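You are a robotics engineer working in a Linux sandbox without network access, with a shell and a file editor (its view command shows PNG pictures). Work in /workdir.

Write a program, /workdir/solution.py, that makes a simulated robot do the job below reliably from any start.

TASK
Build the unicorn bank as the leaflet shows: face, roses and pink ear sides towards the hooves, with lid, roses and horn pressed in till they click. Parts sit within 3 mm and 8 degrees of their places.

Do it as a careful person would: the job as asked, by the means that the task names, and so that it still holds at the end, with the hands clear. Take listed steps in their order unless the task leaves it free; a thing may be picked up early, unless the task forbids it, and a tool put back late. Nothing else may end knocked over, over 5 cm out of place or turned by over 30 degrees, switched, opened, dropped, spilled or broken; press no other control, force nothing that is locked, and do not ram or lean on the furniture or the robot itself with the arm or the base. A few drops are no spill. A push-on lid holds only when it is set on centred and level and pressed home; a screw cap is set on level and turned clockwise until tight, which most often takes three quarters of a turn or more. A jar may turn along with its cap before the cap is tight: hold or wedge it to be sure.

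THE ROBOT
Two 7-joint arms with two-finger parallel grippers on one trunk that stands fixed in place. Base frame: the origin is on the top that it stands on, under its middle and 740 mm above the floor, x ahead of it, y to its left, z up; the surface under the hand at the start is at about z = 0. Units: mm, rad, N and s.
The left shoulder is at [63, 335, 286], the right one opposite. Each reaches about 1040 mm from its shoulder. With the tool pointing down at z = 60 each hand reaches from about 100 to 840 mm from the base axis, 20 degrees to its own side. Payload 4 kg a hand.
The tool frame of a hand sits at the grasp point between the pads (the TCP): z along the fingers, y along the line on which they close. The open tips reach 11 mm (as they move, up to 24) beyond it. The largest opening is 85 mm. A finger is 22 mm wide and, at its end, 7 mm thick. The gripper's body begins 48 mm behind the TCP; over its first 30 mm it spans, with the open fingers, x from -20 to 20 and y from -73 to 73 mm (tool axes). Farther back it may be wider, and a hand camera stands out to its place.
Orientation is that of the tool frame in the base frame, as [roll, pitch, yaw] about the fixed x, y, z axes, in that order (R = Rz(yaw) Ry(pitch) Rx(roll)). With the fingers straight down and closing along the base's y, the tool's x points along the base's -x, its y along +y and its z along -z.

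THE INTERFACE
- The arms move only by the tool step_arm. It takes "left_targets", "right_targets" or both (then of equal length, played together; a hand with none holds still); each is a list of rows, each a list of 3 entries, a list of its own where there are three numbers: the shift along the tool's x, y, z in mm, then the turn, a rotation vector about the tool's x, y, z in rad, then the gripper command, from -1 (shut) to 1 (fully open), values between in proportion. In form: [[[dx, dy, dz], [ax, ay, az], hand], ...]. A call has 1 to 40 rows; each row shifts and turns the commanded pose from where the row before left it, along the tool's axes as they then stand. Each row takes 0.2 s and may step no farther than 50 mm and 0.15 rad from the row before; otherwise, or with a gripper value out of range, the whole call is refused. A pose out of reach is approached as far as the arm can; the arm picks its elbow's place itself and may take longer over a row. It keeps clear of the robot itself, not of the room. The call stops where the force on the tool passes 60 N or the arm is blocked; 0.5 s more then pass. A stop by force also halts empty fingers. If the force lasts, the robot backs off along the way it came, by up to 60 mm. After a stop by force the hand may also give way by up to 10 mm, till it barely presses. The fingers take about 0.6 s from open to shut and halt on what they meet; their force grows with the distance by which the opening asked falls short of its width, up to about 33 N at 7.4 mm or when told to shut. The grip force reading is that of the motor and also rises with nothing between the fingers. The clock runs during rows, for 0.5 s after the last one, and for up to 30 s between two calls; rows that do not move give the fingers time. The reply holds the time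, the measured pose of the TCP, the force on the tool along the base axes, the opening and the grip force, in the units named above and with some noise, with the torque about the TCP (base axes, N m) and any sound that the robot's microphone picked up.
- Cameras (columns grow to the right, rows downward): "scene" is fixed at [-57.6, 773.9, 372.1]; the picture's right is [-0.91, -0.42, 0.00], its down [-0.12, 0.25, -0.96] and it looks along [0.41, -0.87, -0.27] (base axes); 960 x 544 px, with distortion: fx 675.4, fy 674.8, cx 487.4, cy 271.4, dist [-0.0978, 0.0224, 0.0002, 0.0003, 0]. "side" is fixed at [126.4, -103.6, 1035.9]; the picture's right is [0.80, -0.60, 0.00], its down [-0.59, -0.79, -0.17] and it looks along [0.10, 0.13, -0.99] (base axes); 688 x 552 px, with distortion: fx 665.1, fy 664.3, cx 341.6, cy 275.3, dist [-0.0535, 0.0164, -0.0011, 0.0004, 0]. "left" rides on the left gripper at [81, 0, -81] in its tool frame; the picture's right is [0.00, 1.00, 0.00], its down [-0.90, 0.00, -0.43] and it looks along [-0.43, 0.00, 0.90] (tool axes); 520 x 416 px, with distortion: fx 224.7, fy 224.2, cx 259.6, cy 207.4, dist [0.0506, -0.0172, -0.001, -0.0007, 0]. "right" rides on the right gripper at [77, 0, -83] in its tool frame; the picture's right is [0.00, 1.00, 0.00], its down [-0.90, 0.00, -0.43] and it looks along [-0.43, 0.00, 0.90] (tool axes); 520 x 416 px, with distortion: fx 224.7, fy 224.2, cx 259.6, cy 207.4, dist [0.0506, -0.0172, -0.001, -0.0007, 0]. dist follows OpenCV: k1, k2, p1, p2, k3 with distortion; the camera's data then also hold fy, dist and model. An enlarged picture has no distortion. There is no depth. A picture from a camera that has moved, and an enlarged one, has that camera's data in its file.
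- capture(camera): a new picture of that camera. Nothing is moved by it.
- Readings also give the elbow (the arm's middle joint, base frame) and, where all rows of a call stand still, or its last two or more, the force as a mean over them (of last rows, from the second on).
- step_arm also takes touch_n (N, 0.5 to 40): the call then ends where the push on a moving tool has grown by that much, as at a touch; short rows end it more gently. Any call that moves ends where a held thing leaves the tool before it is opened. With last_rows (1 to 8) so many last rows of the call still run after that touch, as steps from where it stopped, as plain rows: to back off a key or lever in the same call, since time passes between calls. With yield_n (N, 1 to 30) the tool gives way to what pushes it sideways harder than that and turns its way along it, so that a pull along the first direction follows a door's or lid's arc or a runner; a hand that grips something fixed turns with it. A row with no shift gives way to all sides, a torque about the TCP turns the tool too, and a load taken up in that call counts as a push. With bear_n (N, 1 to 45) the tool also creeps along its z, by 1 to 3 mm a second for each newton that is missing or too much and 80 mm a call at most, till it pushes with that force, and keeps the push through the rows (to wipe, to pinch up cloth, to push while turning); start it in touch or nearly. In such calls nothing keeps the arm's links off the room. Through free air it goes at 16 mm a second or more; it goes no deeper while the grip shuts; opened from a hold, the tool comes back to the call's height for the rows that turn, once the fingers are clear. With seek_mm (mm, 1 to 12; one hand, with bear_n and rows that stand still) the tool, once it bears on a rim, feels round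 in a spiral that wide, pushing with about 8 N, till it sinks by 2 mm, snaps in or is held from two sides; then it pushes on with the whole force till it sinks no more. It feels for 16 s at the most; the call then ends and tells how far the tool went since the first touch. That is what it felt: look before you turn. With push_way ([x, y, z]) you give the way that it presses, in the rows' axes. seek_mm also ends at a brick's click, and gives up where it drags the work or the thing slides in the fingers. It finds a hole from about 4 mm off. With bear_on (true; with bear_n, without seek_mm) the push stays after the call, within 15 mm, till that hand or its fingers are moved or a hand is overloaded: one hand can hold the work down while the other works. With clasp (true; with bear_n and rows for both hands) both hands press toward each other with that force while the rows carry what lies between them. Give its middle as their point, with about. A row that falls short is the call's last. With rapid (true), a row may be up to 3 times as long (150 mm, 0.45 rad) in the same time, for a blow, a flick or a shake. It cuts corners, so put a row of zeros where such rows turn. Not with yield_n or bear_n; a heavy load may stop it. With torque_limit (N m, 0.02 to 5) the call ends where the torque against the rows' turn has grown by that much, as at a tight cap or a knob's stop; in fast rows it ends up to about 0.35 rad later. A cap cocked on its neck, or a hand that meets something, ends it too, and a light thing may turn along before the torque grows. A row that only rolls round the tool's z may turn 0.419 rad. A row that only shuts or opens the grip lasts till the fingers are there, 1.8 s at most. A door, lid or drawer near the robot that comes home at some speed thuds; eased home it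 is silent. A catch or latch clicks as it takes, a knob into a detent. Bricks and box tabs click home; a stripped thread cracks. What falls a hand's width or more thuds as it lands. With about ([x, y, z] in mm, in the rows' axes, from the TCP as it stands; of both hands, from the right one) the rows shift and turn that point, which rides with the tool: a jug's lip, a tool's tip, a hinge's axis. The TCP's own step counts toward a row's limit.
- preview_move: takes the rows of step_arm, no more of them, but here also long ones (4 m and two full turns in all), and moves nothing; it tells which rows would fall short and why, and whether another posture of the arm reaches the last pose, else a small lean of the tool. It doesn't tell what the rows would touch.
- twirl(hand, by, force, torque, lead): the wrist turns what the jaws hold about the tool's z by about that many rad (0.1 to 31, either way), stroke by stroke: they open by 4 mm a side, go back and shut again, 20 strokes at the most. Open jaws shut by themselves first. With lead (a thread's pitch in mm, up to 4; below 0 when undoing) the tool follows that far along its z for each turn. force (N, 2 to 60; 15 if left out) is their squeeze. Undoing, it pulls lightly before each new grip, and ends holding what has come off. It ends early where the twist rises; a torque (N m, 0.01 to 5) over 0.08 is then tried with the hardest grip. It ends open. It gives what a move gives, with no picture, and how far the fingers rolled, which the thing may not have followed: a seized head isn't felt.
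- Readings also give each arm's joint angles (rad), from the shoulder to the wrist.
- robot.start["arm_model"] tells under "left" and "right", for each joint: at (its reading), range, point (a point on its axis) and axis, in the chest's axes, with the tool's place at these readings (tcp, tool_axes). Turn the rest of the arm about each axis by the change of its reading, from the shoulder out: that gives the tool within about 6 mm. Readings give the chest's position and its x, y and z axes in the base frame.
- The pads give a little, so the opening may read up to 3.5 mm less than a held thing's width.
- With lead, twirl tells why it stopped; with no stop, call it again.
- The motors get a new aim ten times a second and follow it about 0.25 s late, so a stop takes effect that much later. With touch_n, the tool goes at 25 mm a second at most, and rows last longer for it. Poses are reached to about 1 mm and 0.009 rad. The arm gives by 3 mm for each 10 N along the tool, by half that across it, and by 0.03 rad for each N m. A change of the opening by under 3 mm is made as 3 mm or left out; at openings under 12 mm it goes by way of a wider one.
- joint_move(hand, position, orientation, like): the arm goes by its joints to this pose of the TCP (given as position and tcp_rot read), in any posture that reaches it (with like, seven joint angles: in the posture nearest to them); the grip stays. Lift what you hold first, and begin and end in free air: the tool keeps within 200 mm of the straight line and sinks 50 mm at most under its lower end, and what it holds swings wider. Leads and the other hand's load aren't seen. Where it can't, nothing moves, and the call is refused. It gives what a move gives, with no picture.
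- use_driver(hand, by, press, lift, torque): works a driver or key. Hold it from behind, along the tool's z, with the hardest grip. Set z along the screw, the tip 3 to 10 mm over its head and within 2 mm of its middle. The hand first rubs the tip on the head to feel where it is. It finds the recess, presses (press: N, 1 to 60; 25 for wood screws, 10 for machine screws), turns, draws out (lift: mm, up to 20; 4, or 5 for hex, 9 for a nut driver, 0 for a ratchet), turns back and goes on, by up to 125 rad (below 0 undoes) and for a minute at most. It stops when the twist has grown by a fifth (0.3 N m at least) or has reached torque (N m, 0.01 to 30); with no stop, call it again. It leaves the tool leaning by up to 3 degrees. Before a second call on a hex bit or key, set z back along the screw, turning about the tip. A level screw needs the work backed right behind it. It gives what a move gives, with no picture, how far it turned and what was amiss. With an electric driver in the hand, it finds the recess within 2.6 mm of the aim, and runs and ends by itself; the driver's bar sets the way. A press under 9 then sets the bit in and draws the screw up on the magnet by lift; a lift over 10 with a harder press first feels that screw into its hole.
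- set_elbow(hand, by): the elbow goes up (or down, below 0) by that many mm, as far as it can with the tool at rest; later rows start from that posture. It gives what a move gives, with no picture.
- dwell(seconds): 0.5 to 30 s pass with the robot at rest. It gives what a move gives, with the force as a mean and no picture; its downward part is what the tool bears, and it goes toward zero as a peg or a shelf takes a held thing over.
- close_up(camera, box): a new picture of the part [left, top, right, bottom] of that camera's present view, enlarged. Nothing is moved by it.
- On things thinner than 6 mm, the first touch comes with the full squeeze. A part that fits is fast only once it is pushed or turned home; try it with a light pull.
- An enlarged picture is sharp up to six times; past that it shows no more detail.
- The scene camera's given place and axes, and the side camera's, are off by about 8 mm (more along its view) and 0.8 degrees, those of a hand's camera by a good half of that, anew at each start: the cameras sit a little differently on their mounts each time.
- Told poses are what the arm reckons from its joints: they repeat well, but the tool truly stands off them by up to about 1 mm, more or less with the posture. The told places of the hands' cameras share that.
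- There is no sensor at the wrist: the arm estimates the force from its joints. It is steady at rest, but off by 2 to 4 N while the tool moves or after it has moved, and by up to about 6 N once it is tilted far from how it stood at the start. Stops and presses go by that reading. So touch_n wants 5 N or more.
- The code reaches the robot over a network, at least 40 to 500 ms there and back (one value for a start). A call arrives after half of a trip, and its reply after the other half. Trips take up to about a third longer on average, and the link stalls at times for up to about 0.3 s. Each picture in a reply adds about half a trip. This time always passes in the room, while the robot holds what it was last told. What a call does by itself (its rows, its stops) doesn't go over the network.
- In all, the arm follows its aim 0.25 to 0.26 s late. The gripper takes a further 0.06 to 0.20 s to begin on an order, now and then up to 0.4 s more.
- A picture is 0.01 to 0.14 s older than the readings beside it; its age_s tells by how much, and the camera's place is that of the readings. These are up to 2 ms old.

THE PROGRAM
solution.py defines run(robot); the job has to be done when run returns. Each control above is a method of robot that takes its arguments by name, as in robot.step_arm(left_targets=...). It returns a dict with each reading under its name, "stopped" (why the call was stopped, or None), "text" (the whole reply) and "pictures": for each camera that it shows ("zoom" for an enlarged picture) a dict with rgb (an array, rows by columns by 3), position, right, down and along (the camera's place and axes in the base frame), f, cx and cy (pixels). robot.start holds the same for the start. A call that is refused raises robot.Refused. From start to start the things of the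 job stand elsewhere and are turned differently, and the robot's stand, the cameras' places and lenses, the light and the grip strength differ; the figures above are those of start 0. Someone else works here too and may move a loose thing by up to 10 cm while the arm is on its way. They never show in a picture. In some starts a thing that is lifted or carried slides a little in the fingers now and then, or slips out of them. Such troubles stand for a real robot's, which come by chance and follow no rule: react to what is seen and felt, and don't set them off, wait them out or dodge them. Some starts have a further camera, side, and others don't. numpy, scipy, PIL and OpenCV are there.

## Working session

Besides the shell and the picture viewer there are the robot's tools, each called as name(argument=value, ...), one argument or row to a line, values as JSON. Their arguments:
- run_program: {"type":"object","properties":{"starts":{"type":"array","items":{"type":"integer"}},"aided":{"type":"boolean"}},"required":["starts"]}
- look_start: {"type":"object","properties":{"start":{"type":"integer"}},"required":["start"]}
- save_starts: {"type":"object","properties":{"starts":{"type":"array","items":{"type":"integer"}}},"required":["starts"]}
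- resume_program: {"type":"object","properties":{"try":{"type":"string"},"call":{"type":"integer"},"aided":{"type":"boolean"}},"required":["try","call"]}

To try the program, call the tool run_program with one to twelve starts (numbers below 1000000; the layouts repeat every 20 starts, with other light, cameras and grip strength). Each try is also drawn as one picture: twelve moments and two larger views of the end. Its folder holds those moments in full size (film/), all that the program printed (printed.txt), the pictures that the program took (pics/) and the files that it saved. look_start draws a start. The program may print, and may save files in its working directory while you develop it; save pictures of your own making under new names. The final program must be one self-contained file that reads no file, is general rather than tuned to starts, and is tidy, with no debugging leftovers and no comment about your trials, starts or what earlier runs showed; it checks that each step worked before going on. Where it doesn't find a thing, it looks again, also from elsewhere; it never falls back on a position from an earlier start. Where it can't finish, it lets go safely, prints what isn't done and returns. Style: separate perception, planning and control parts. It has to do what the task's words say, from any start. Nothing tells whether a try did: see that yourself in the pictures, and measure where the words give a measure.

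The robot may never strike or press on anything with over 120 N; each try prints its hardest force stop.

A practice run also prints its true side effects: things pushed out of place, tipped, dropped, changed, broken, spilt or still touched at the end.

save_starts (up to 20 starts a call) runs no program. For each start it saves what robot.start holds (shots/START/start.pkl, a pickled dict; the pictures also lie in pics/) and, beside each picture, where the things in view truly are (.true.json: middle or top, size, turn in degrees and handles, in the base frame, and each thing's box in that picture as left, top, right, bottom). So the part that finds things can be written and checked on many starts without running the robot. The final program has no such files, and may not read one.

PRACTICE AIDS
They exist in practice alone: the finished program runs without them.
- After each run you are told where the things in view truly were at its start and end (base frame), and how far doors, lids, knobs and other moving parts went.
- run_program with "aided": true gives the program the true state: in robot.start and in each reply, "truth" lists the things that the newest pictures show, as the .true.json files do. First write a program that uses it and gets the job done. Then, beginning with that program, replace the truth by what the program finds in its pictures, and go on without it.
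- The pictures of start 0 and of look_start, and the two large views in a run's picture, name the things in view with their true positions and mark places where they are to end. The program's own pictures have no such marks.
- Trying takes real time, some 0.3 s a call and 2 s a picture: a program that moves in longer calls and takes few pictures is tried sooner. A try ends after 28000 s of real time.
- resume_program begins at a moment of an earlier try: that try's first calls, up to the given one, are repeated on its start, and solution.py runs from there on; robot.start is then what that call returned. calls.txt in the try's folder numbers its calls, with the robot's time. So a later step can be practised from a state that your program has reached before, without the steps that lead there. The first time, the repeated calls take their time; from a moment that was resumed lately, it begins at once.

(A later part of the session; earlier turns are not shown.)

```bash
cd /workdir && cat src/a_geometry.py src/b_vision.py
```

```text
"""Builds the unicorn bank: sleeve, lid, three roses, two ears and the horn.

The file has five parts: geometry and the parts' dimensions, perception (pictures to
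poses), planning (poses to grasps and routes), control (routes to robot calls) and the
job itself.  Lengths are in mm, angles in rad, poses are 4 x 4 matrices in the base frame.
"""
import heapq
import itertools
from collections import namedtuple

import cv2
import numpy as np
from numpy.linalg import inv as inverse
from scipy.optimize import least_squares
from scipy.spatial.transform import Rotation

# ======================================================================================
# Geometry
# ======================================================================================

X, Y, Z = np.eye(3)
DOWN = np.diag([-1.0, 1.0, -1.0])       # fingers down, camera towards the robot
DEG = np.pi / 180


class Trouble(Exception):
    """A step did not work out; the message tells what was seen or felt."""


def norm(v):
    return np.linalg.norm(v, axis=-1)


def unit(v):
    v = np.asarray(v, float)
    return v / np.maximum(norm(v), 1e-12)[..., None]


def wrap(angle):
    return (angle + np.pi) % (2 * np.pi) - np.pi


def turn(vector):
    """The rotation matrix of a rotation vector."""
    return cv2.Rodrigues(np.array(vector, float))[0]


def turn_vector(rotation):
    return Rotation.from_matrix(rotation).as_rotvec()


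def swing(a, b):
    """The rotation vector of the least turn that takes direction a to direction b."""
    axis = np.cross(a, b)
    angle = np.arctan2(norm(axis), np.dot(a, b))
    if norm(axis) < 1e-9:
        axis = np.cross(a, X if abs(a[0]) < 0.9 else Y)
    return unit(axis) * angle


def angle_between(a, b):
    return np.arccos(np.clip(np.sum(unit(a) * unit(b), axis=-1), -1, 1))


def heading(angle):
    return np.array([np.cos(angle), np.sin(angle), 0.0])


def frame(rotation=None, place=(0, 0, 0)):
    pose = np.eye(4)
    if rotation is not None:
        pose[:3, :3] = rotation
    pose[:3, 3] = place
    return pose


def level_frame(place, yaw):
    return frame(turn(Z * yaw), place)


def axis_frame(place, axis):
    """A pose whose z runs along the given axis."""
    return frame(turn(swing(Z, unit(axis))), place)


def yaw_of(pose):
    return np.arctan2(pose[1, 0] - pose[0, 1], pose[0, 0] + pose[1, 1])


def apply(pose, points):
    return np.asarray(points, float) @ pose[:3, :3].T + pose[:3, 3]


def shifted(pose, shift):
    return frame(pose[:3, :3], pose[:3, 3] + shift)


def nudged(pose, change):
    """The pose shifted by change[:3] and turned about its own origin by change[3:]."""
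    return frame(turn(change[3:]) @ pose[:3, :3], pose[:3, 3] + change[:3])


def difference(a, b):
    """The change that nudges pose a into pose b."""
    return np.r_[b[:3, 3] - a[:3, 3], turn_vector(b[:3, :3] @ a[:3, :3].T)]


def distance(a, b):
    return norm(a[:3, 3] - b[:3, 3])


def circle(radius, centre=(0, 0, 0), count=36):
    angles = np.linspace(0, 2 * np.pi, count, endpoint=False)
    return np.c_[np.cos(angles), np.sin(angles), np.zeros(count)] * radius + centre


def rectangle(centre, width, depth):
    corners = np.array([[-1, -1, 0], [1, -1, 0], [1, 1, 0], [-1, 1, 0]])
    return corners * [width / 2, depth / 2, 0] + centre


def grid(*axes):
    return np.array(list(itertools.product(*axes)), float)


# ======================================================================================
# Dimensions.  Every part's z points up when it is built in, and its -y to the hooves.
# ======================================================================================

# Cup: origin in the middle of its foot.
CUP_HEIGHT, CUP_OUTER, CUP_FOOT, FOOT_HEIGHT = 90.0, 45.4, 53.9, 4.0
HOOVES, HOOF_RADIUS, HOOF_HEIGHT = np.array([[-25, -57.5, 0], [25, -57.5, 0]]), 12.5, 9.0

# Sleeve: origin in the middle of its upper rim.
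SLEEVE_HEIGHT, SLEEVE_OUTER, SLEEVE_INNER = 85.0, 48.9, 46.4
SLEEVE_SEAT = 89.0                      # height of its rim on the cup
CHEEK_ANGLE, CHEEK_DEPTH = 35 * DEG, 57.0

# Lid: origin in the middle of its upper face.
LID_RADIUS, LID_DEPTH, LID_SEAT = 49.0, 13.4, 93.0
HOLE_RADIUS, SLOT_SIZE, COIN_SLOT_SIZE = 2.85, (11.5, 4.5), (28.0, 3.5)
COIN_SLOT = np.array([0, 36.5, 0])
MANE_FOOT, MANE_SIZE = np.array([0, 21.5, 0]), np.array([8.0, 23.0, 24.6])

# Where the leaflet puts each part on the lid, in the leaflet's order.
ROSE_HOLES = {"blue": (-25.5, -22.5, 0), "pink": (0, -34, 0), "yellow": (25.5, -22.5, 0)}
EAR_SLOTS = {"left ear": (-29.1, 9, 0), "right ear": (29.1, 9, 0)}
HORN_HOLE = {"horn": (0, -4, 0)}
SEATS = {name: np.array(place, float)
         for name, place in {**ROSE_HOLES, **EAR_SLOTS, **HORN_HOLE}.items()}

# Roses and horn: origin where the peg meets the body.  Profiles are (height, radius).
PEG_LENGTH = 11.0
PEG = [(-11, 1.85), (-10, 2.8), (0, 2.8)]
ROSE_DISC = [(0, 9.5), (5.5, 9.5)]
ROSE_PETALS = [(5.5, 6.8), (13.5, 9.5), (16, 5.0)]
HORN_BODY = [(0, 10.5), (12.5, 10.5), (59.5, 0.8)]

# Ear: origin where the tab meets the body.  Outlines are (half width, height).
EAR_THICKNESS, EAR_TAB = 4.0, (10.8, 12.0)
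EAR_OUTLINE = [(10.1, 0), (12.3, 10.7), (10.15, 22.6), (5.0, 33), (0, 39)]
EAR_PINK = [(0.633 * width, 4.7 + 0.73 * height) for width, height in EAR_OUTLINE]

# Parts boards: origin in the middle, on the table.  One of them carries the racks.
BOARD_SIZE, BOARD_TOP, RACK_TOP = 200.0, 9.0, 21.0
RACK_HOLES = np.array([(-60, -50, 0), (-15, -50, 0), (30, -50, 0), (60, 40, 0)]) + Z * RACK_TOP
EAR_STANDS = {"left ear": np.array([-55, 40, 21.0]), "right ear": np.array([0, 40, 21.0])}
RACK_BLOCKS = [((118, 28), (-15, -50, 0)), ((28, 28), (60, 40, 0)),
               ((30, 17), (0, 40, 0)), ((30, 17), (-55, 40, 0))]

# Leaflet: origin in the middle of its lower edge, y away from the reader.
LEAFLET_WIDTH, LEAFLET_LENGTH, LEAFLET_SLOPE = 420.0, 297.0, 63 * DEG

# Gripper, in its tool frame.
MAX_OPENING, PAD_WIDTH, PAD_LENGTH, PAD_THICKNESS = 85.0, 22.0, 38.0, 7.0


def fingertip(opening):
    """How far the tips reach beyond the TCP at this opening."""
    return 24.0 - 13.0 * (opening / MAX_OPENING) ** 2


def finger_boxes(opening):
    """The fingers and the palm, as (low corner, high corner) in the tool frame."""
    tip, gap = fingertip(opening), opening / 2
    one_side = [((-11, gap, tip - PAD_LENGTH), (11, gap + PAD_THICKNESS, tip)),
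                ((-7.5, gap + 5, tip - PAD_LENGTH), (7.5, gap + 13, tip - 7)),
                ((-15, gap, tip - 60), (15, gap + 30, tip - PAD_LENGTH))]
    boxes = [np.array(box, float) for box in one_side]
    boxes += [np.sort(box * [1, -1, 1], axis=0) for box in boxes]
    return boxes + [np.array([(-19.0, -66, -100), (19, 66, -48)])]


def solid_of(profile, count=36):
    """Points on the rings of a turned profile."""
    return np.vstack([circle(radius, (0, 0, height), count) for height, radius in profile])


def mirrored(outline, y):
    """The closed loop of a symmetric flat outline, in the plane at that y."""
    half = np.array([(width, y, height) for width, height in outline], float)
    return np.vstack([half, half[-2::-1] * [-1, 1, 1]])


# ======================================================================================
# Perception: pictures, and fitting a part's outline to their edges
# ======================================================================================

class Camera:
    """A hand camera: where it rides, how its mount is off, and its colour cast."""

    def __init__(self, picture, tool):
        self.told = inverse(tool) @ picture_pose(picture)
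        self.correction = np.eye(4)
        self.calibrated = False
        self.lens = picture
        self.size = np.array(picture["rgb"].shape[1::-1])
        colours = picture["rgb"].reshape(-1, 3).astype(np.float32) + 1
        grey = colours[(colours.min(1) > 50) & (colours.min(1) > 0.72 * colours.max(1))]
        cast = np.median(grey / grey.mean(1, keepdims=True), axis=0) if len(grey) else 1
        self.gain = np.float32(1 / cast)

    @property
    def mount(self):
        return self.told @ self.correction

    def box(self, tool, points):
        """The part of the camera's view that holds these points."""
        local = apply(inverse(tool @ self.mount), points)
        flat = local[:, :2] / np.maximum(local[:, 2:], 1)
        r2 = np.minimum((flat ** 2).sum(1, keepdims=True), 2.0)
        k1, k2 = self.lens["dist"][:2]
        pixels = flat * (1 + k1 * r2 + k2 * r2 ** 2) * self.lens["f"]
        pixels += [self.lens["cx"], self.lens["cy"]]
        middle = (pixels.min(0) + pixels.max(0)) / 2
        half = np.clip(max(np.ptp(pixels, axis=0) / self.size), 1 / 6, 1) * self.size / 2
        middle = np.clip(middle, half, self.size - half)
        return [int(round(v)) for v in np.r_[middle - half, middle + half]]


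def picture_pose(picture):
    u, _, vt = np.linalg.svd(np.column_stack([picture[k] for k in ("right", "down", "along")]))
    return frame(u @ vt, picture["position"])


class View:
    """An enlarged, undistorted picture with its camera and the boxes that may block it."""

    def __init__(self, picture, camera, blockers):
        self.rgb = cv2.GaussianBlur(picture["rgb"].astype(np.float32) * camera.gain, (0, 0), 0.6)
        self.grey = self.rgb.mean(2)
        self.focal = float(picture["f"])
        self.centre = np.array([picture["cx"], picture["cy"]], float)
        self.size = np.array(self.grey.shape[::-1])
        self.camera = camera
        self.told = picture_pose(picture)
        self.blockers = []
        for pose, boxes in blockers:
            boxes = [box + [[-0.5], [0.5]] for box in boxes if self.may_show(pose, box)]
            self.blockers += [(pose, boxes)] if boxes else []

    @property
    def pose(self):
        return self.told @ self.camera.correction

    @property
    def eye(self):
        return self.pose[:3, 3]

    def project(self, points):
        local = apply(inverse(self.pose), points)
        return local[..., :2] / np.maximum(local[..., 2:], 1) * self.focal + self.centre

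    def scale(self, point):
        """Pixels per mm at that point."""
        return self.focal / max(apply(inverse(self.pose), point)[2], 1)

    def rays(self, pixels):
        flat = (np.asarray(pixels, float) - self.centre) / self.focal
        return np.concatenate([flat, np.ones_like(flat[..., :1])], -1) @ self.pose[:3, :3].T

    def on_plane(self, pixels, point, normal=Z):
        rays = self.rays(pixels)
        reach = np.dot(point - self.eye, normal) / np.minimum(rays @ normal, -0.05)
        return self.eye + rays * reach[..., None]

    def at_height(self, pixels, height):
        return self.on_plane(pixels, Z * height)

    def holds(self, pixels, border=2):
        return np.all((pixels > border) & (pixels < self.size - 1 - border), axis=-1)

    def sample(self, pixels, image=None):
        pixels = np.ascontiguousarray(pixels, np.float32)
        return cv2.remap(self.rgb if image is None else image, pixels, None, cv2.INTER_LINEAR,
                         borderMode=cv2.BORDER_REPLICATE)

    def behind(self, points, pose, boxes):
        """Which points are hidden by one of some boxes, given in the frame of that pose."""
        eye = apply(inverse(pose), self.eye)
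        way = (apply(inverse(pose), points) - eye)[..., None, :]
        way = np.where(np.abs(way) < 1e-9, 1e-9, way)
        boxes = np.array(boxes)
        a, b = (boxes[:, 0] - eye) / way, (boxes[:, 1] - eye) / way
        enter, leave = np.minimum(a, b).max(-1), np.maximum(a, b).min(-1)
        return ((enter < leave) & (enter < 1) & (leave > 0)).any(-1)

    def may_show(self, pose, box):
        pixels = self.project(apply(pose, grid(*np.transpose(box))))
        return np.all((pixels.max(0) > 0) & (pixels.min(0) < self.size))

    def sees(self, points):
        """Which points lie in the picture and are not hidden."""
        seen = self.holds(self.project(points))
        for pose, boxes in self.blockers:
            seen[seen] = ~self.behind(points[seen], pose, boxes)
        return seen


def tint(rgb, colour):
    """How clearly each pixel has that colour: above 1 it counts as that colour."""
    red, green, blue = np.moveaxis(rgb, -1, 0)
    total = red + green + blue + 25
    if colour == "blue":
        return np.minimum((blue - red) / 0.20, (green - red + 0.06 * total) / 0.08) / total
    if colour == "pink":
        return np.minimum((0.5 * (red + blue) - green) / 0.085, (red - blue) / 0.02) / total
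    if colour == "wood":
        warm = (red - blue) / total
        return np.minimum(warm / 0.07, (0.075 - (0.5 * (red + blue) - green) / total) / 0.04)
    return np.minimum((red - blue) / 0.37, (green - blue) / 0.2) / (red + blue + 16)  # also gold


Contour = namedtuple("Contour", "points normals kind")
Contour.__doc__ = """Points of a part's outline in its own frame, their outward normals in a
picture, and what lies inside: 'dark', 'light', 'any' or a colour."""


def contour(view, pose, loop, kind, spacing=1.0, inward=False):
    """Spread points along a closed loop of the part."""
    corners = view.project(apply(pose, loop))
    sides, flat = np.roll(loop, -1, 0) - loop, np.roll(corners, -1, 0) - corners
    counts = np.maximum(1, (norm(sides) / spacing).astype(int))
    side = np.repeat(np.arange(len(loop)), counts)
    share = (np.arange(len(side)) - np.repeat(np.cumsum(counts) - counts, counts) + 0.5)
    points = loop[side] + sides[side] * (share / counts[side])[:, None]
    winding = np.sign(np.sum(corners[:, 0] * flat[:, 1] - corners[:, 1] * flat[:, 0]))
    normals = unit(flat[:, ::-1] * [1, -1])[side] * winding * (-1 if inward else 1)
    return Contour(points, normals, kind)


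def only(outline, keep):
    return Contour(outline.points[keep], outline.normals[keep], outline.kind)


def silhouette(view, pose, solid, kind, spacing=1.0):
    """The outline of a convex solid that is given by points."""
    pixels = view.project(apply(pose, solid)).astype(np.float32)
    return contour(view, pose, solid[cv2.convexHull(pixels, returnPoints=False)[:, 0]],
                   kind, spacing)


def covered(view, pose, points, solid, margin=0.0):
    """Which points of the part fall within the picture of a convex solid of it."""
    hull = cv2.convexHull(view.project(apply(pose, solid)).astype(np.float32))[:, 0]
    sides = np.roll(hull, -1, 0) - hull
    outward = unit(sides[:, ::-1] * [1, -1])
    beyond = view.project(apply(pose, points)) @ outward.T - np.sum(hull * outward, 1)
    return beyond.max(1) < margin * view.scale(pose[:3, 3])


def squeezed(model, tool, share):
    """The model of a soft part that the fingers press to a share of its width."""
    squeeze = tool @ np.diag([1, share, 1, 1]) @ inverse(tool)

    def outline(view, pose):
        return [part._replace(points=apply(inverse(pose) @ squeeze @ pose, part.points))
                for part in model(view, squeeze @ pose)]
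    return outline


def find_edges(view, pixels, outline, reach):
    """The offset (px) of the best edge along each normal, and whether there is one."""
    offsets = np.arange(-reach - 3, reach + 3.01, 0.5)
    colours = view.sample(pixels[:, None] + offsets[:, None] * outline.normals[:, None])
    slope = (colours[:, 2:] - colours[:, :-2])[:, 3:-3]
    inside, outside = colours[:, :-8], colours[:, 8:]
    level = np.maximum(inside.mean(2), outside.mean(2)) + 20
    if outline.kind in ("dark", "light"):
        strength = slope.mean(2) * (1 if outline.kind == "dark" else -1)
    else:
        strength = norm(slope) / np.sqrt(3)
    weight = 1 - 0.4 * np.minimum(np.abs(offsets[4:-4]) / reach, 1) ** 2
    if outline.kind == "wood":
        weight = weight * (tint(inside, "wood") > 0.8)
    elif outline.kind not in ("dark", "light", "any"):
        within, without = tint(inside, outline.kind), tint(outside, outline.kind)
        weight = weight * ((within > 0.8) & (without < np.maximum(1.0, 0.6 * within)))
    middle = strength[:, 1:-1]
    peak = (middle >= strength[:, :-2]) & (middle >= strength[:, 2:])
    rating = middle * peak * np.broadcast_to(weight, strength.shape)[:, 1:-1]
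    best, row = rating.argmax(1) + 1, np.arange(len(pixels))
    before, at, after = (strength[row, best + k] for k in (-1, 0, 1))
    fraction = 0.5 * (before - after) / np.minimum(before - 2 * at + after, -1e-6)
    found = rating[row, best - 1] > 0.018 * level[row, best]
    return offsets[4:-4][best] + 0.5 * np.clip(fraction, -1, 1), found


Fit = namedtuple("Fit", "pose support")
Fit.__doc__ = "A part's pose, and the share of its visible outline that lies on edges."

FREE = np.array([20, 20, 20, 0.3, 0.3, 0.3])            # how far a fit may stray
STANDING = np.array([20, 20, 0.02, 1e-4, 1e-4, 0.3])


def match_outline(model, pose, views, reach):
    """For every visible outline point: its distance to an edge (px) and that one's slope."""
    misses, slopes, scales, count, total = [], [], [], 0, 0
    for view in views:
        scale = view.scale(pose[:3, 3])
        for outline in model(view, pose):
            total += len(outline.points)
            outline = only(outline, view.sees(apply(pose, outline.points)))
            if not len(outline.points):
                continue
            points = apply(pose, outline.points)
            pixels = view.project(points)
            offset, found = find_edges(view, pixels, outline, max(1.5, round(reach * scale)))
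            count += len(points)
            axes = view.pose[:3, :3]
            flat = (pixels - view.centre) / view.focal
            normal = np.c_[outline.normals, -np.sum(outline.normals * flat, 1)] @ axes.T
            normal *= view.focal / np.maximum((points - view.eye) @ axes[:, 2], 1)[:, None]
            slopes.append(np.c_[normal, np.cross(points - pose[:3, 3], normal)][found])
            misses.append(offset[found])
            scales.append(np.full(found.sum(), scale))
    if not count:
        return np.zeros(0), np.zeros((0, 6)), np.zeros(0), 0
    return (np.concatenate(misses), np.vstack(slopes), np.concatenate(scales),
            max(count, total / 2, 30))


def fit_outline(model, guess, views, reaches=(2, 1, 0.6, 0.6), freedom=FREE):
    """Move a part's model until its outline lies on the pictures' edges."""
    pose = guess
    for reach in reaches:
        misses, slopes, scales, count = match_outline(model, pose, views, reach)
        if len(misses) < 12:
            return Fit(pose, 0.0)
        strayed, change = difference(guess, pose), np.zeros(6)
        for tolerance in (0.6, 0.35, 0.2, 0.2):
            spread = np.maximum(0.4, tolerance * reach * scales)
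            weights = 1 / (spread ** 2 + (misses - slopes @ change) ** 2) ** 2 * spread ** 2
            normal = (slopes.T * weights) @ slopes + np.diag(1 / freedom ** 2)
            change = np.linalg.solve(normal, slopes.T @ (weights * misses)
                                     - strayed / freedom ** 2)
        pose = nudged(pose, change)
    close = np.abs(misses - slopes @ change) < np.maximum(0.8, 0.2 * scales)
    return Fit(pose, close.sum() / count)


def best_fit(fits):
    return max(fits, key=lambda fit: fit.support, default=Fit(np.eye(4), 0.0))
```

```bash
cd /workdir && cat src/c_finders.py
```

```text
# ======================================================================================
# Perception: the parts' outlines, and finding each part
# ======================================================================================

Blob = namedtuple("Blob", "pixel place area mask")


def blobs(view, mask, height, least, most):
    """The patches of a mask whose area, seen at that height, lies in a range (mm2)."""
    count, labels, stats, centres = cv2.connectedComponentsWithStats(mask.astype(np.uint8))
    found = []
    for index in range(1, count):
        place = view.at_height(centres[index], height)
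        ray = view.rays(centres[index])
        area = stats[index, cv2.CC_STAT_AREA] / view.scale(place) ** 2 / norm(ray)
        if least <= area <= most:
            found.append(Blob(centres[index], place, area, labels == index))
    return found


def disc_kernel(diameter):
    size = max(3, int(diameter) | 1)
    return cv2.getStructuringElement(cv2.MORPH_ELLIPSE, (size, size))


def colour_mask(view, colour, gap=0):
    mask = (tint(view.rgb, colour) > 1).astype(np.uint8)
    return cv2.morphologyEx(mask, cv2.MORPH_CLOSE, disc_kernel(gap)) if gap else mask


# ---- cup -----------------------------------------------------------------------------

HOOF_SOLIDS = [solid_of([(0, HOOF_RADIUS), (HOOF_HEIGHT, HOOF_RADIUS)]) + hoof for hoof in HOOVES]
FOOT_SOLID = solid_of([(0, CUP_FOOT), (FOOT_HEIGHT, CUP_FOOT)], 96)


def foot_outline(view, pose):
    foot = silhouette(view, pose, FOOT_SOLID, "light", 3)
    hidden = np.any([covered(view, pose, foot.points, hoof, 2) for hoof in HOOF_SOLIDS], axis=0)
    return [only(foot, ~hidden)] + [silhouette(view, pose, hoof, "pink", 2) for hoof in HOOF_SOLIDS]


def cup_outline(view, pose):
    rim = solid_of([(CUP_HEIGHT - 2, CUP_OUTER), (CUP_HEIGHT, CUP_OUTER)], 96)
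    return foot_outline(view, pose) + [silhouette(view, pose, rim, "any", 3)]


def hoof_pairs(view):
    """Cup poses that would explain two pink patches as its hooves."""
    patches = blobs(view, colour_mask(view, "pink", 3 * view.scale(view.eye * [1, 1, 0])),
                    HOOF_HEIGHT / 2, 200, 900)
    for a, b in itertools.permutations(patches, 2):
        if abs(norm(b.place - a.place) - norm(HOOVES[1] - HOOVES[0])) < 7:
            along = b.place - a.place
            pose = level_frame((a.place + b.place) * [0.5, 0.5, 0], np.arctan2(along[1], along[0]))
            yield pose @ frame(place=-HOOVES.mean(0))


def find_cup(view):
    loose = STANDING if view.camera.calibrated else STANDING + [0, 0, 5, 0.01, 0.01, 0]
    return best_fit(fit_outline(foot_outline, guess, [view], (6, 4, 2, 1, 1), loose)
                    for guess in hoof_pairs(view))


# ---- sleeve --------------------------------------------------------------------------

def sleeve_outline(view, pose):
    return [contour(view, pose, circle(SLEEVE_OUTER, count=120), "light", 3),
            contour(view, pose, circle(SLEEVE_INNER, count=120), "light", 3, inward=True)]


def find_sleeve(view, cup):
    """Look for the sleeve's bright rim as a ring in the plane where it stands."""
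    height, step = SLEEVE_HEIGHT + 6, 1.5
    corners = view.at_height(grid((0, view.size[0]), (0, view.size[1])), height)[:, :2]
    low = np.maximum(corners.min(0), view.eye[:2] - 450)
    high = np.minimum(corners.max(0), view.eye[:2] + 450)
    xs, ys = np.meshgrid(*(np.arange(a, b, step) for a, b in zip(low, high)))
    plane = np.dstack([xs, ys, np.full_like(xs, height)])
    pixels = view.project(plane)
    white = view.sample(pixels, view.rgb.min(2))
    ridge = cv2.morphologyEx(white, cv2.MORPH_TOPHAT, disc_kernel(7 / step)) / (white + 20)
    ridge = np.minimum(ridge, 0.12) * view.holds(pixels)
    span = np.arange(-38, 39) * step
    radius = np.hypot(*np.meshgrid(span, span)) - (SLEEVE_OUTER + SLEEVE_INNER) / 2
    ring = np.exp(-(radius / 2.5) ** 2) - 0.3 * np.exp(-(radius / 8) ** 2)
    votes = cv2.filter2D(ridge.astype(np.float32), -1, ring, borderType=cv2.BORDER_CONSTANT)
    if cup is not None:
        votes[norm(plane[..., :2] - cup[:2, 3]) < 60] = 0
    fits = []
    for _ in range(3):
        place = plane.reshape(-1, 3)[votes.argmax()]
        votes[norm(plane - place) < 15] = 0
        freedom = np.array([10, 10, 3, 0.05, 0.05, 1e-3])
        fits.append(fit_outline(sleeve_outline, frame(place=place), [view],
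                                (6, 5, 4, 3, 2, 1, 1), freedom))
    return best_fit(fits)


def find_face(views, pose):
    """The sleeve's pose turned so that -y runs through the face, and the cheeks seen."""
    angles = np.arange(360) * DEG
    around = np.c_[np.sin(angles), -np.cos(angles), np.zeros(360)]
    wall = around * SLEEVE_OUTER - Z * (CHEEK_DEPTH + np.linspace(-2.5, 2.5, 5))[:, None, None]
    wall, outward = apply(pose, wall), around @ pose[:3, :3].T
    pink, weight = np.zeros(360), np.zeros(360)
    for view in views:
        facing = np.sum(unit(view.eye - wall[2]) * outward, 1)
        facing = facing * (facing > 0.1) * view.sees(wall[2])
        pink += facing * (tint(view.sample(view.project(wall)), "pink") > 0.8).mean(0)
        weight += facing
    evidence = np.where(weight > 0, 2 * pink / np.maximum(weight, 1e-9) - 1, 0)
    cheek = np.exp(-(wrap(angles[:, None] - angles) / (7 * DEG)) ** 2)
    cheek = cheek @ evidence / cheek[0].sum()
    offset = int(round(CHEEK_ANGLE / DEG))
    pair = np.array([np.roll(cheek, offset), np.roll(cheek, -offset)])
    best = (pair.sum(0) + 2 * np.maximum(pair, 0).sum(0)).argmax()
    return pose @ level_frame((0, 0, 0), angles[best]), int((pair[:, best] > 0.2).sum())


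# ---- lid -----------------------------------------------------------------------------

MANE_BOX = MANE_FOOT + MANE_SIZE * [(-0.5, -0.5, 0), (0.5, 0.5, 1)] + [[-1], [1]]


def part_box(name):
    """A box round a part that stands in the lid, in the lid's frame."""
    half, height = ((13, 3), 42) if name in EAR_SLOTS else \
        ((11, 11), 18 if name in ROSE_HOLES else 60)
    return SEATS[name] + [(-half[0], -half[1], -1), (*half, height)]


def lid_model(filled=()):
    """The outline of the lid when the named parts already stand in it."""
    loops = [circle(HOLE_RADIUS, SEATS[name], 24) for name in (*ROSE_HOLES, *HORN_HOLE)]
    loops += [rectangle(SEATS[name], *SLOT_SIZE) for name in EAR_SLOTS]
    loops.append(rectangle(COIN_SLOT, *COIN_SLOT_SIZE))
    boxes = [MANE_BOX] + [part_box(name) for name in filled]

    def outline(view, pose):
        parts = [contour(view, pose, loop, "dark") for loop in loops]
        parts.append(contour(view, pose, circle(LID_RADIUS, count=96), "light", 3))
        return [only(part, ~view.behind(apply(pose, part.points), pose, boxes)) for part in parts]
    return outline


def find_lid(view, plane):
    """Look for the pattern of the lid's holes, on about the x-y plane of the given pose."""
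    white = view.rgb.min(2)
    scale = view.scale(view.on_plane(view.size / 2, plane[:3, 3], plane[:3, 2]))
    face = cv2.morphologyEx(view.grey, cv2.MORPH_CLOSE, disc_kernel(9 * scale))
    plain = cv2.morphologyEx(white, cv2.MORPH_CLOSE, disc_kernel(9 * scale)) > 0.75 * face
    count, _, stats, centres = cv2.connectedComponentsWithStats(
        ((view.grey < 0.68 * face) & plain).astype(np.uint8))
    areas = stats[1:, cv2.CC_STAT_AREA] / scale ** 2
    pixels = centres[1:][(areas > 7) & (areas < 90)][:150]
    if len(pixels) < 5:
        return best_fit([])
    spots = apply(inverse(plane), view.on_plane(pixels, plane[:3, 3], plane[:3, 2])) @ [1, 1j, 0]
    seats = np.array(list(SEATS.values()))
    pattern, guesses = seats @ [1, 1j, 0], []
    for i, j in itertools.combinations(range(len(pattern)), 2):
        ratio = (spots[None] - spots[:, None]) / (pattern[j] - pattern[i])
        a, b = np.nonzero(np.abs(np.abs(ratio) - 1) < 0.14)
        expected = spots[a, None] + ratio[a, b, None] * (pattern - pattern[i])
        gaps = np.abs(expected[..., None] - spots)
        costs = np.minimum(gaps.min(2), 3.5).sum(1)
        guesses += [(costs[k], ratio[a[k], b[k]], expected[k], gaps[k]) for k in costs.argsort()[:2]]
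    fits, tried = [], []
    for _, ratio, expected, gaps in sorted(guesses, key=lambda guess: guess[0]):
        matched = gaps.min(1) < 3.5
        if matched.sum() < 5 or any(np.abs(expected - old).max() < 8 for old in tried):
            continue
        tried.append(expected)
        origin = expected[0] - ratio * pattern[0]
        guess = plane @ level_frame((origin.real, origin.imag, 0), np.angle(ratio))
        seen = pixels[gaps.argmin(1)[matched]]
        change = least_squares(lambda x: np.r_[
            (view.project(apply(nudged(guess, x), seats[matched])) - seen).ravel(), x[3:5] * 4],
            np.zeros(6), x_scale=FREE).x
        fits.append(fit_outline(lid_model(), nudged(guess, change), [view], (2, 1.5, 1, 0.6)))
        if len(fits) == 4 or fits[-1].support > 0.7:
            break
    return best_fit(fits)


def calibrate(camera, sightings):
    """Correct a camera's mount so that (told camera pose, lid in the camera) pairs agree.

    Returns the lid's pose, or None where they can't be made to agree.
    """
    scatter = np.array([0.2, 0.2, 0.25, 0.0015, 0.0015, 0.0006])
    first = sightings[0][0] @ sightings[0][1]

    def misfit(x):
        correction, lid = nudged(np.eye(4), x[:6]), nudged(first, x[6:])
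        errors = [difference(lid, told @ correction @ seen) / scatter for told, seen in sightings]
        return np.concatenate(errors + [x[:6] / [4, 4, 5, 0.008, 0.008, 0.008]])

    solution = least_squares(misfit, np.zeros(12), x_scale=np.r_[FREE, FREE]).x
    if np.abs(misfit(solution)).max() > 5:
        return None
    camera.correction, camera.calibrated = nudged(np.eye(4), solution[:6]), True
    return nudged(first, solution[6:])


# ---- roses and horn ------------------------------------------------------------------

def peg_outlines(view, pose, colour, body, rims, cover):
    """The outline of a coloured, turned body on a wooden peg; cover hides a part of it."""
    eye, peg_solid = apply(inverse(pose), view.eye), solid_of(PEG, 24)
    peg = silhouette(view, pose, peg_solid, "wood", 0.7)
    peg = only(peg, peg.points[:, 2] < -0.7)
    outer = silhouette(view, pose, body, colour, 0.7)
    if eye[2] < 0:
        outer = only(outer, ~covered(view, pose, outer.points, peg_solid, 0.7))
    else:
        peg = only(peg, ~covered(view, pose, peg.points, body, 0.7))
    if cover is not None:
        outer = only(outer, ~covered(view, pose, outer.points, cover, 1.0))
        peg = peg if eye[2] < 0 else only(peg, ~covered(view, pose, peg.points, cover, 1.0))
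    outlines, rise = [outer, peg], unit(eye)[2]
    for (height, radius), (least, most) in rims:
        if least < rise < most:
            rim = contour(view, pose, circle(radius, Z * height, 48), "any", 1.2)
            outlines.append(only(rim, rim.points[:, :2] @ unit(eye[:2]) > 0.35 * radius))
    return outlines


DISC_SOLID, PETAL_SOLID, HORN_SOLID = (solid_of(profile, 48)
                                       for profile in (ROSE_DISC, ROSE_PETALS, HORN_BODY))


def peg_model(name):
    if name == "horn":
        return lambda view, pose: peg_outlines(view, pose, "yellow", HORN_SOLID,
                                               [(HORN_BODY[0], (-0.95, -0.1))], None)
    rims = [(ROSE_DISC[0], (-0.95, -0.1)), (ROSE_DISC[1], (-0.3, 0.45))]
    return lambda view, pose: peg_outlines(view, pose, name, DISC_SOLID, rims, PETAL_SOLID)


def overlap(view, pose, solids, mask):
    """How well a mask agrees with the picture of some convex solids (1 at best)."""
    drawn = np.zeros(mask.shape, np.uint8)
    for solid in solids:
        hull = cv2.convexHull(view.project(apply(pose, solid)).astype(np.float32))
        cv2.fillConvexPoly(drawn, np.rint(hull).astype(np.int32), 1)
    return (mask & (drawn > 0)).sum() / max((mask | (drawn > 0)).sum(), 1)


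def long_axis(view, blob, height):
    """The blob's length, and its direction from its broad end to its narrow one."""
    points = view.at_height(np.argwhere(blob.mask)[:, ::-1], height)
    points -= points.mean(0)
    way = np.linalg.eigh(points.T @ points)[1][:, -1]
    along = points @ way
    return np.ptp(along), way * np.sign(np.mean(along ** 3))


def peg_blobs(view, name):
    """The patches that have the colour and size of that rose or of the horn."""
    colour = "yellow" if name == "horn" else name
    scale = view.scale(view.at_height(view.size / 2, 0))
    mask = colour_mask(view, colour, (3 if colour == "yellow" else 1.5) * scale)
    found = blobs(view, mask, 14, *((350, 1600) if name == "horn" else (150, 620)))
    return [blob for blob in found if (long_axis(view, blob, 14)[0] > 38) == (name == "horn")]


def fit_peg_part(view, name, blob):
    """The pose of the rose or horn that best explains a patch of its colour."""
    if name == "horn":
        way = long_axis(view, blob, 14)[1]
        axes = [turn(Z * yaw) @ way + Z * rise for yaw in (-0.1, 0, 0.1) for rise in (-0.2, 0.15)]
        solids, middle = [HORN_SOLID], 21.0
    else:
        axes = [heading(yaw * DEG) + Z * rise for rise, step in ((0.05, 15), (1, 30))
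                for yaw in range(0, 360, step)] + [Z, -Z]
        solids, middle = [DISC_SOLID, PETAL_SOLID], 7.5
    model, freedom = peg_model(name), np.array([4, 4, 4, 0.1, 0.1, 0.1])
    place = view.at_height(blob.pixel, 14)
    fits = [Fit(axis_frame(place - middle * unit(axis), axis), 0) for axis in axes]
    for reaches, kept in (((2.5, 1.8, 1.2), 6), ((2, 1.2, 0.8, 0.6), 1)):
        fits = [fit_outline(model, fit.pose, [view], reaches, freedom) for fit in fits]
        fits.sort(key=lambda fit: -fit.support * overlap(view, fit.pose, solids, blob.mask) ** 2)
        fits = fits[:kept]
    return fits[0]


# ---- ears ----------------------------------------------------------------------------

EAR_SOLID = np.vstack([mirrored(EAR_OUTLINE, side * EAR_THICKNESS / 2) for side in (-1, 1)])
TAB_SOLID = grid(np.array([-0.5, 0.5]) * EAR_TAB[0], np.array([-0.5, 0.5]) * EAR_THICKNESS,
                 (-EAR_TAB[1], 0))


def ear_model(lowest):
    """The outline of an ear that is hidden below that height of its own."""
    def outline(view, pose):
        parts = [silhouette(view, pose, EAR_SOLID, "any"), silhouette(view, pose, TAB_SOLID, "any")]
        parts = [only(part, ~covered(view, pose, part.points, other, 0.7))
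                 for part, other in zip(parts, (TAB_SOLID, EAR_SOLID))]
        if unit(apply(inverse(pose), view.eye))[1] < -0.15:
            parts.append(contour(view, pose, mirrored(EAR_PINK, -EAR_THICKNESS / 2), "pink"))
        return [only(part, part.points[:, 2] > lowest) for part in parts]
    return outline


# ---- boards and leaflet --------------------------------------------------------------

MAP_STEP = 3.0
MAP = np.dstack([*np.meshgrid(np.arange(-150, 850, MAP_STEP), np.arange(-600, 750, MAP_STEP),
                              indexing="ij"), np.zeros((334, 450))])


def map_of(view, height):
    """A view's colours on a map of the table at that height, and where it has any."""
    points = MAP + Z * height
    return view.sample(view.project(points)), view.sees(points)


def best_box(evidence, size, yaws):
    """The level pose of the box that holds the most evidence on the map, and its mean."""
    best = (-np.inf, None)
    for yaw in yaws:
        warp = cv2.getRotationMatrix2D(np.array(evidence.shape[::-1]) / 2, -yaw / DEG, 1)
        turned = cv2.warpAffine(evidence.astype(np.float32), warp, evidence.shape[::-1])
        means = cv2.blur(turned, tuple(int(side / MAP_STEP) | 1 for side in size[::-1]),
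                         borderType=cv2.BORDER_CONSTANT)
        _, mean, _, spot = cv2.minMaxLoc(means)
        column, row = cv2.invertAffineTransform(warp) @ [*spot, 1]
        if mean > best[0]:
            best = mean, level_frame(MAP[0, 0] + MAP_STEP * np.array([row, column, 0]), yaw)
    return best[::-1]


def board_outline(view, pose):
    return [contour(view, pose, rectangle(Z * BOARD_TOP, BOARD_SIZE, BOARD_SIZE), "wood", 5)]


def hole_contrast(views, board):
    """How dark the places are where this board would have its rack holes."""
    contrasts = []
    for view in views:
        near = apply(board, RACK_HOLES[:, None] + grid(range(-8, 9, 2), range(-8, 9, 2), (0,)))
        grey = view.sample(view.project(near), view.grey)
        seen = view.sees(near).all(1) & (np.median(tint(view.sample(view.project(near)), "wood"),
                                                   axis=1) > 1)
        contrasts.append(seen * (1 - grey.min(1) / np.median(grey, axis=1)))
    return np.median(np.max(contrasts, axis=0))


def find_boards(views):
    """The poses of the plain board and of the one with the racks, by name."""
    wood, bare = np.zeros((2, *MAP.shape[:2]), bool)
    for view in views:
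        colours, seen = map_of(view, BOARD_TOP)
        wood |= seen & (tint(colours, "wood") > 1.2)
        bare |= seen & (np.ptp(colours, axis=2) < 0.2 * colours.max(2))
    evidence, boards = np.where(wood, 1.0, -0.4 * bare), []
    for _ in range(2):
        guess, mean = best_box(evidence, (BOARD_SIZE, BOARD_SIZE), np.arange(-45, 45, 3) * DEG)
        if mean > 0.25:
            boards.append(fit_outline(board_outline, guess, views, (12, 8, 5, 3), STANDING).pose)
            evidence[np.abs(apply(inverse(guess), MAP)).max(2) < BOARD_SIZE / 2 + 10] = -1
    turned = [(board @ level_frame((0, 0, 0), quarter * np.pi / 2), index)
              for index, board in enumerate(boards) for quarter in range(4)]
    contrasts = [hole_contrast(views, board) for board, _ in turned]
    if max(contrasts, default=0) < 0.2:
        return {}
    rack, index = turned[np.argmax(contrasts)]
    return {"rack": rack, **{"board": board for board in boards[:index] + boards[index + 1:]}}


def find_leaflet(views):
    """The pose of the leaflet's lower edge: a long step from the table to white, or None."""
    edge = np.zeros(MAP.shape[:2], bool)
    for view in views:
        colours, seen = map_of(view, 0)
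        near, far = np.roll(colours, 2, 0), np.roll(colours, -1, 0)
        edge |= (np.roll(seen, 2, 0) & np.roll(seen, -1, 0) & (far.min(2) > 1.15 * near.max(2))
                 & (near.min(2) > 30) & (MAP[..., 0] < 660))
    pose, mean = best_box(edge, (6, LEAFLET_WIDTH), np.arange(-30, 30.5) * DEG)
    return pose @ level_frame((0, 0, 0), -np.pi / 2) if mean > 0.4 else None
```

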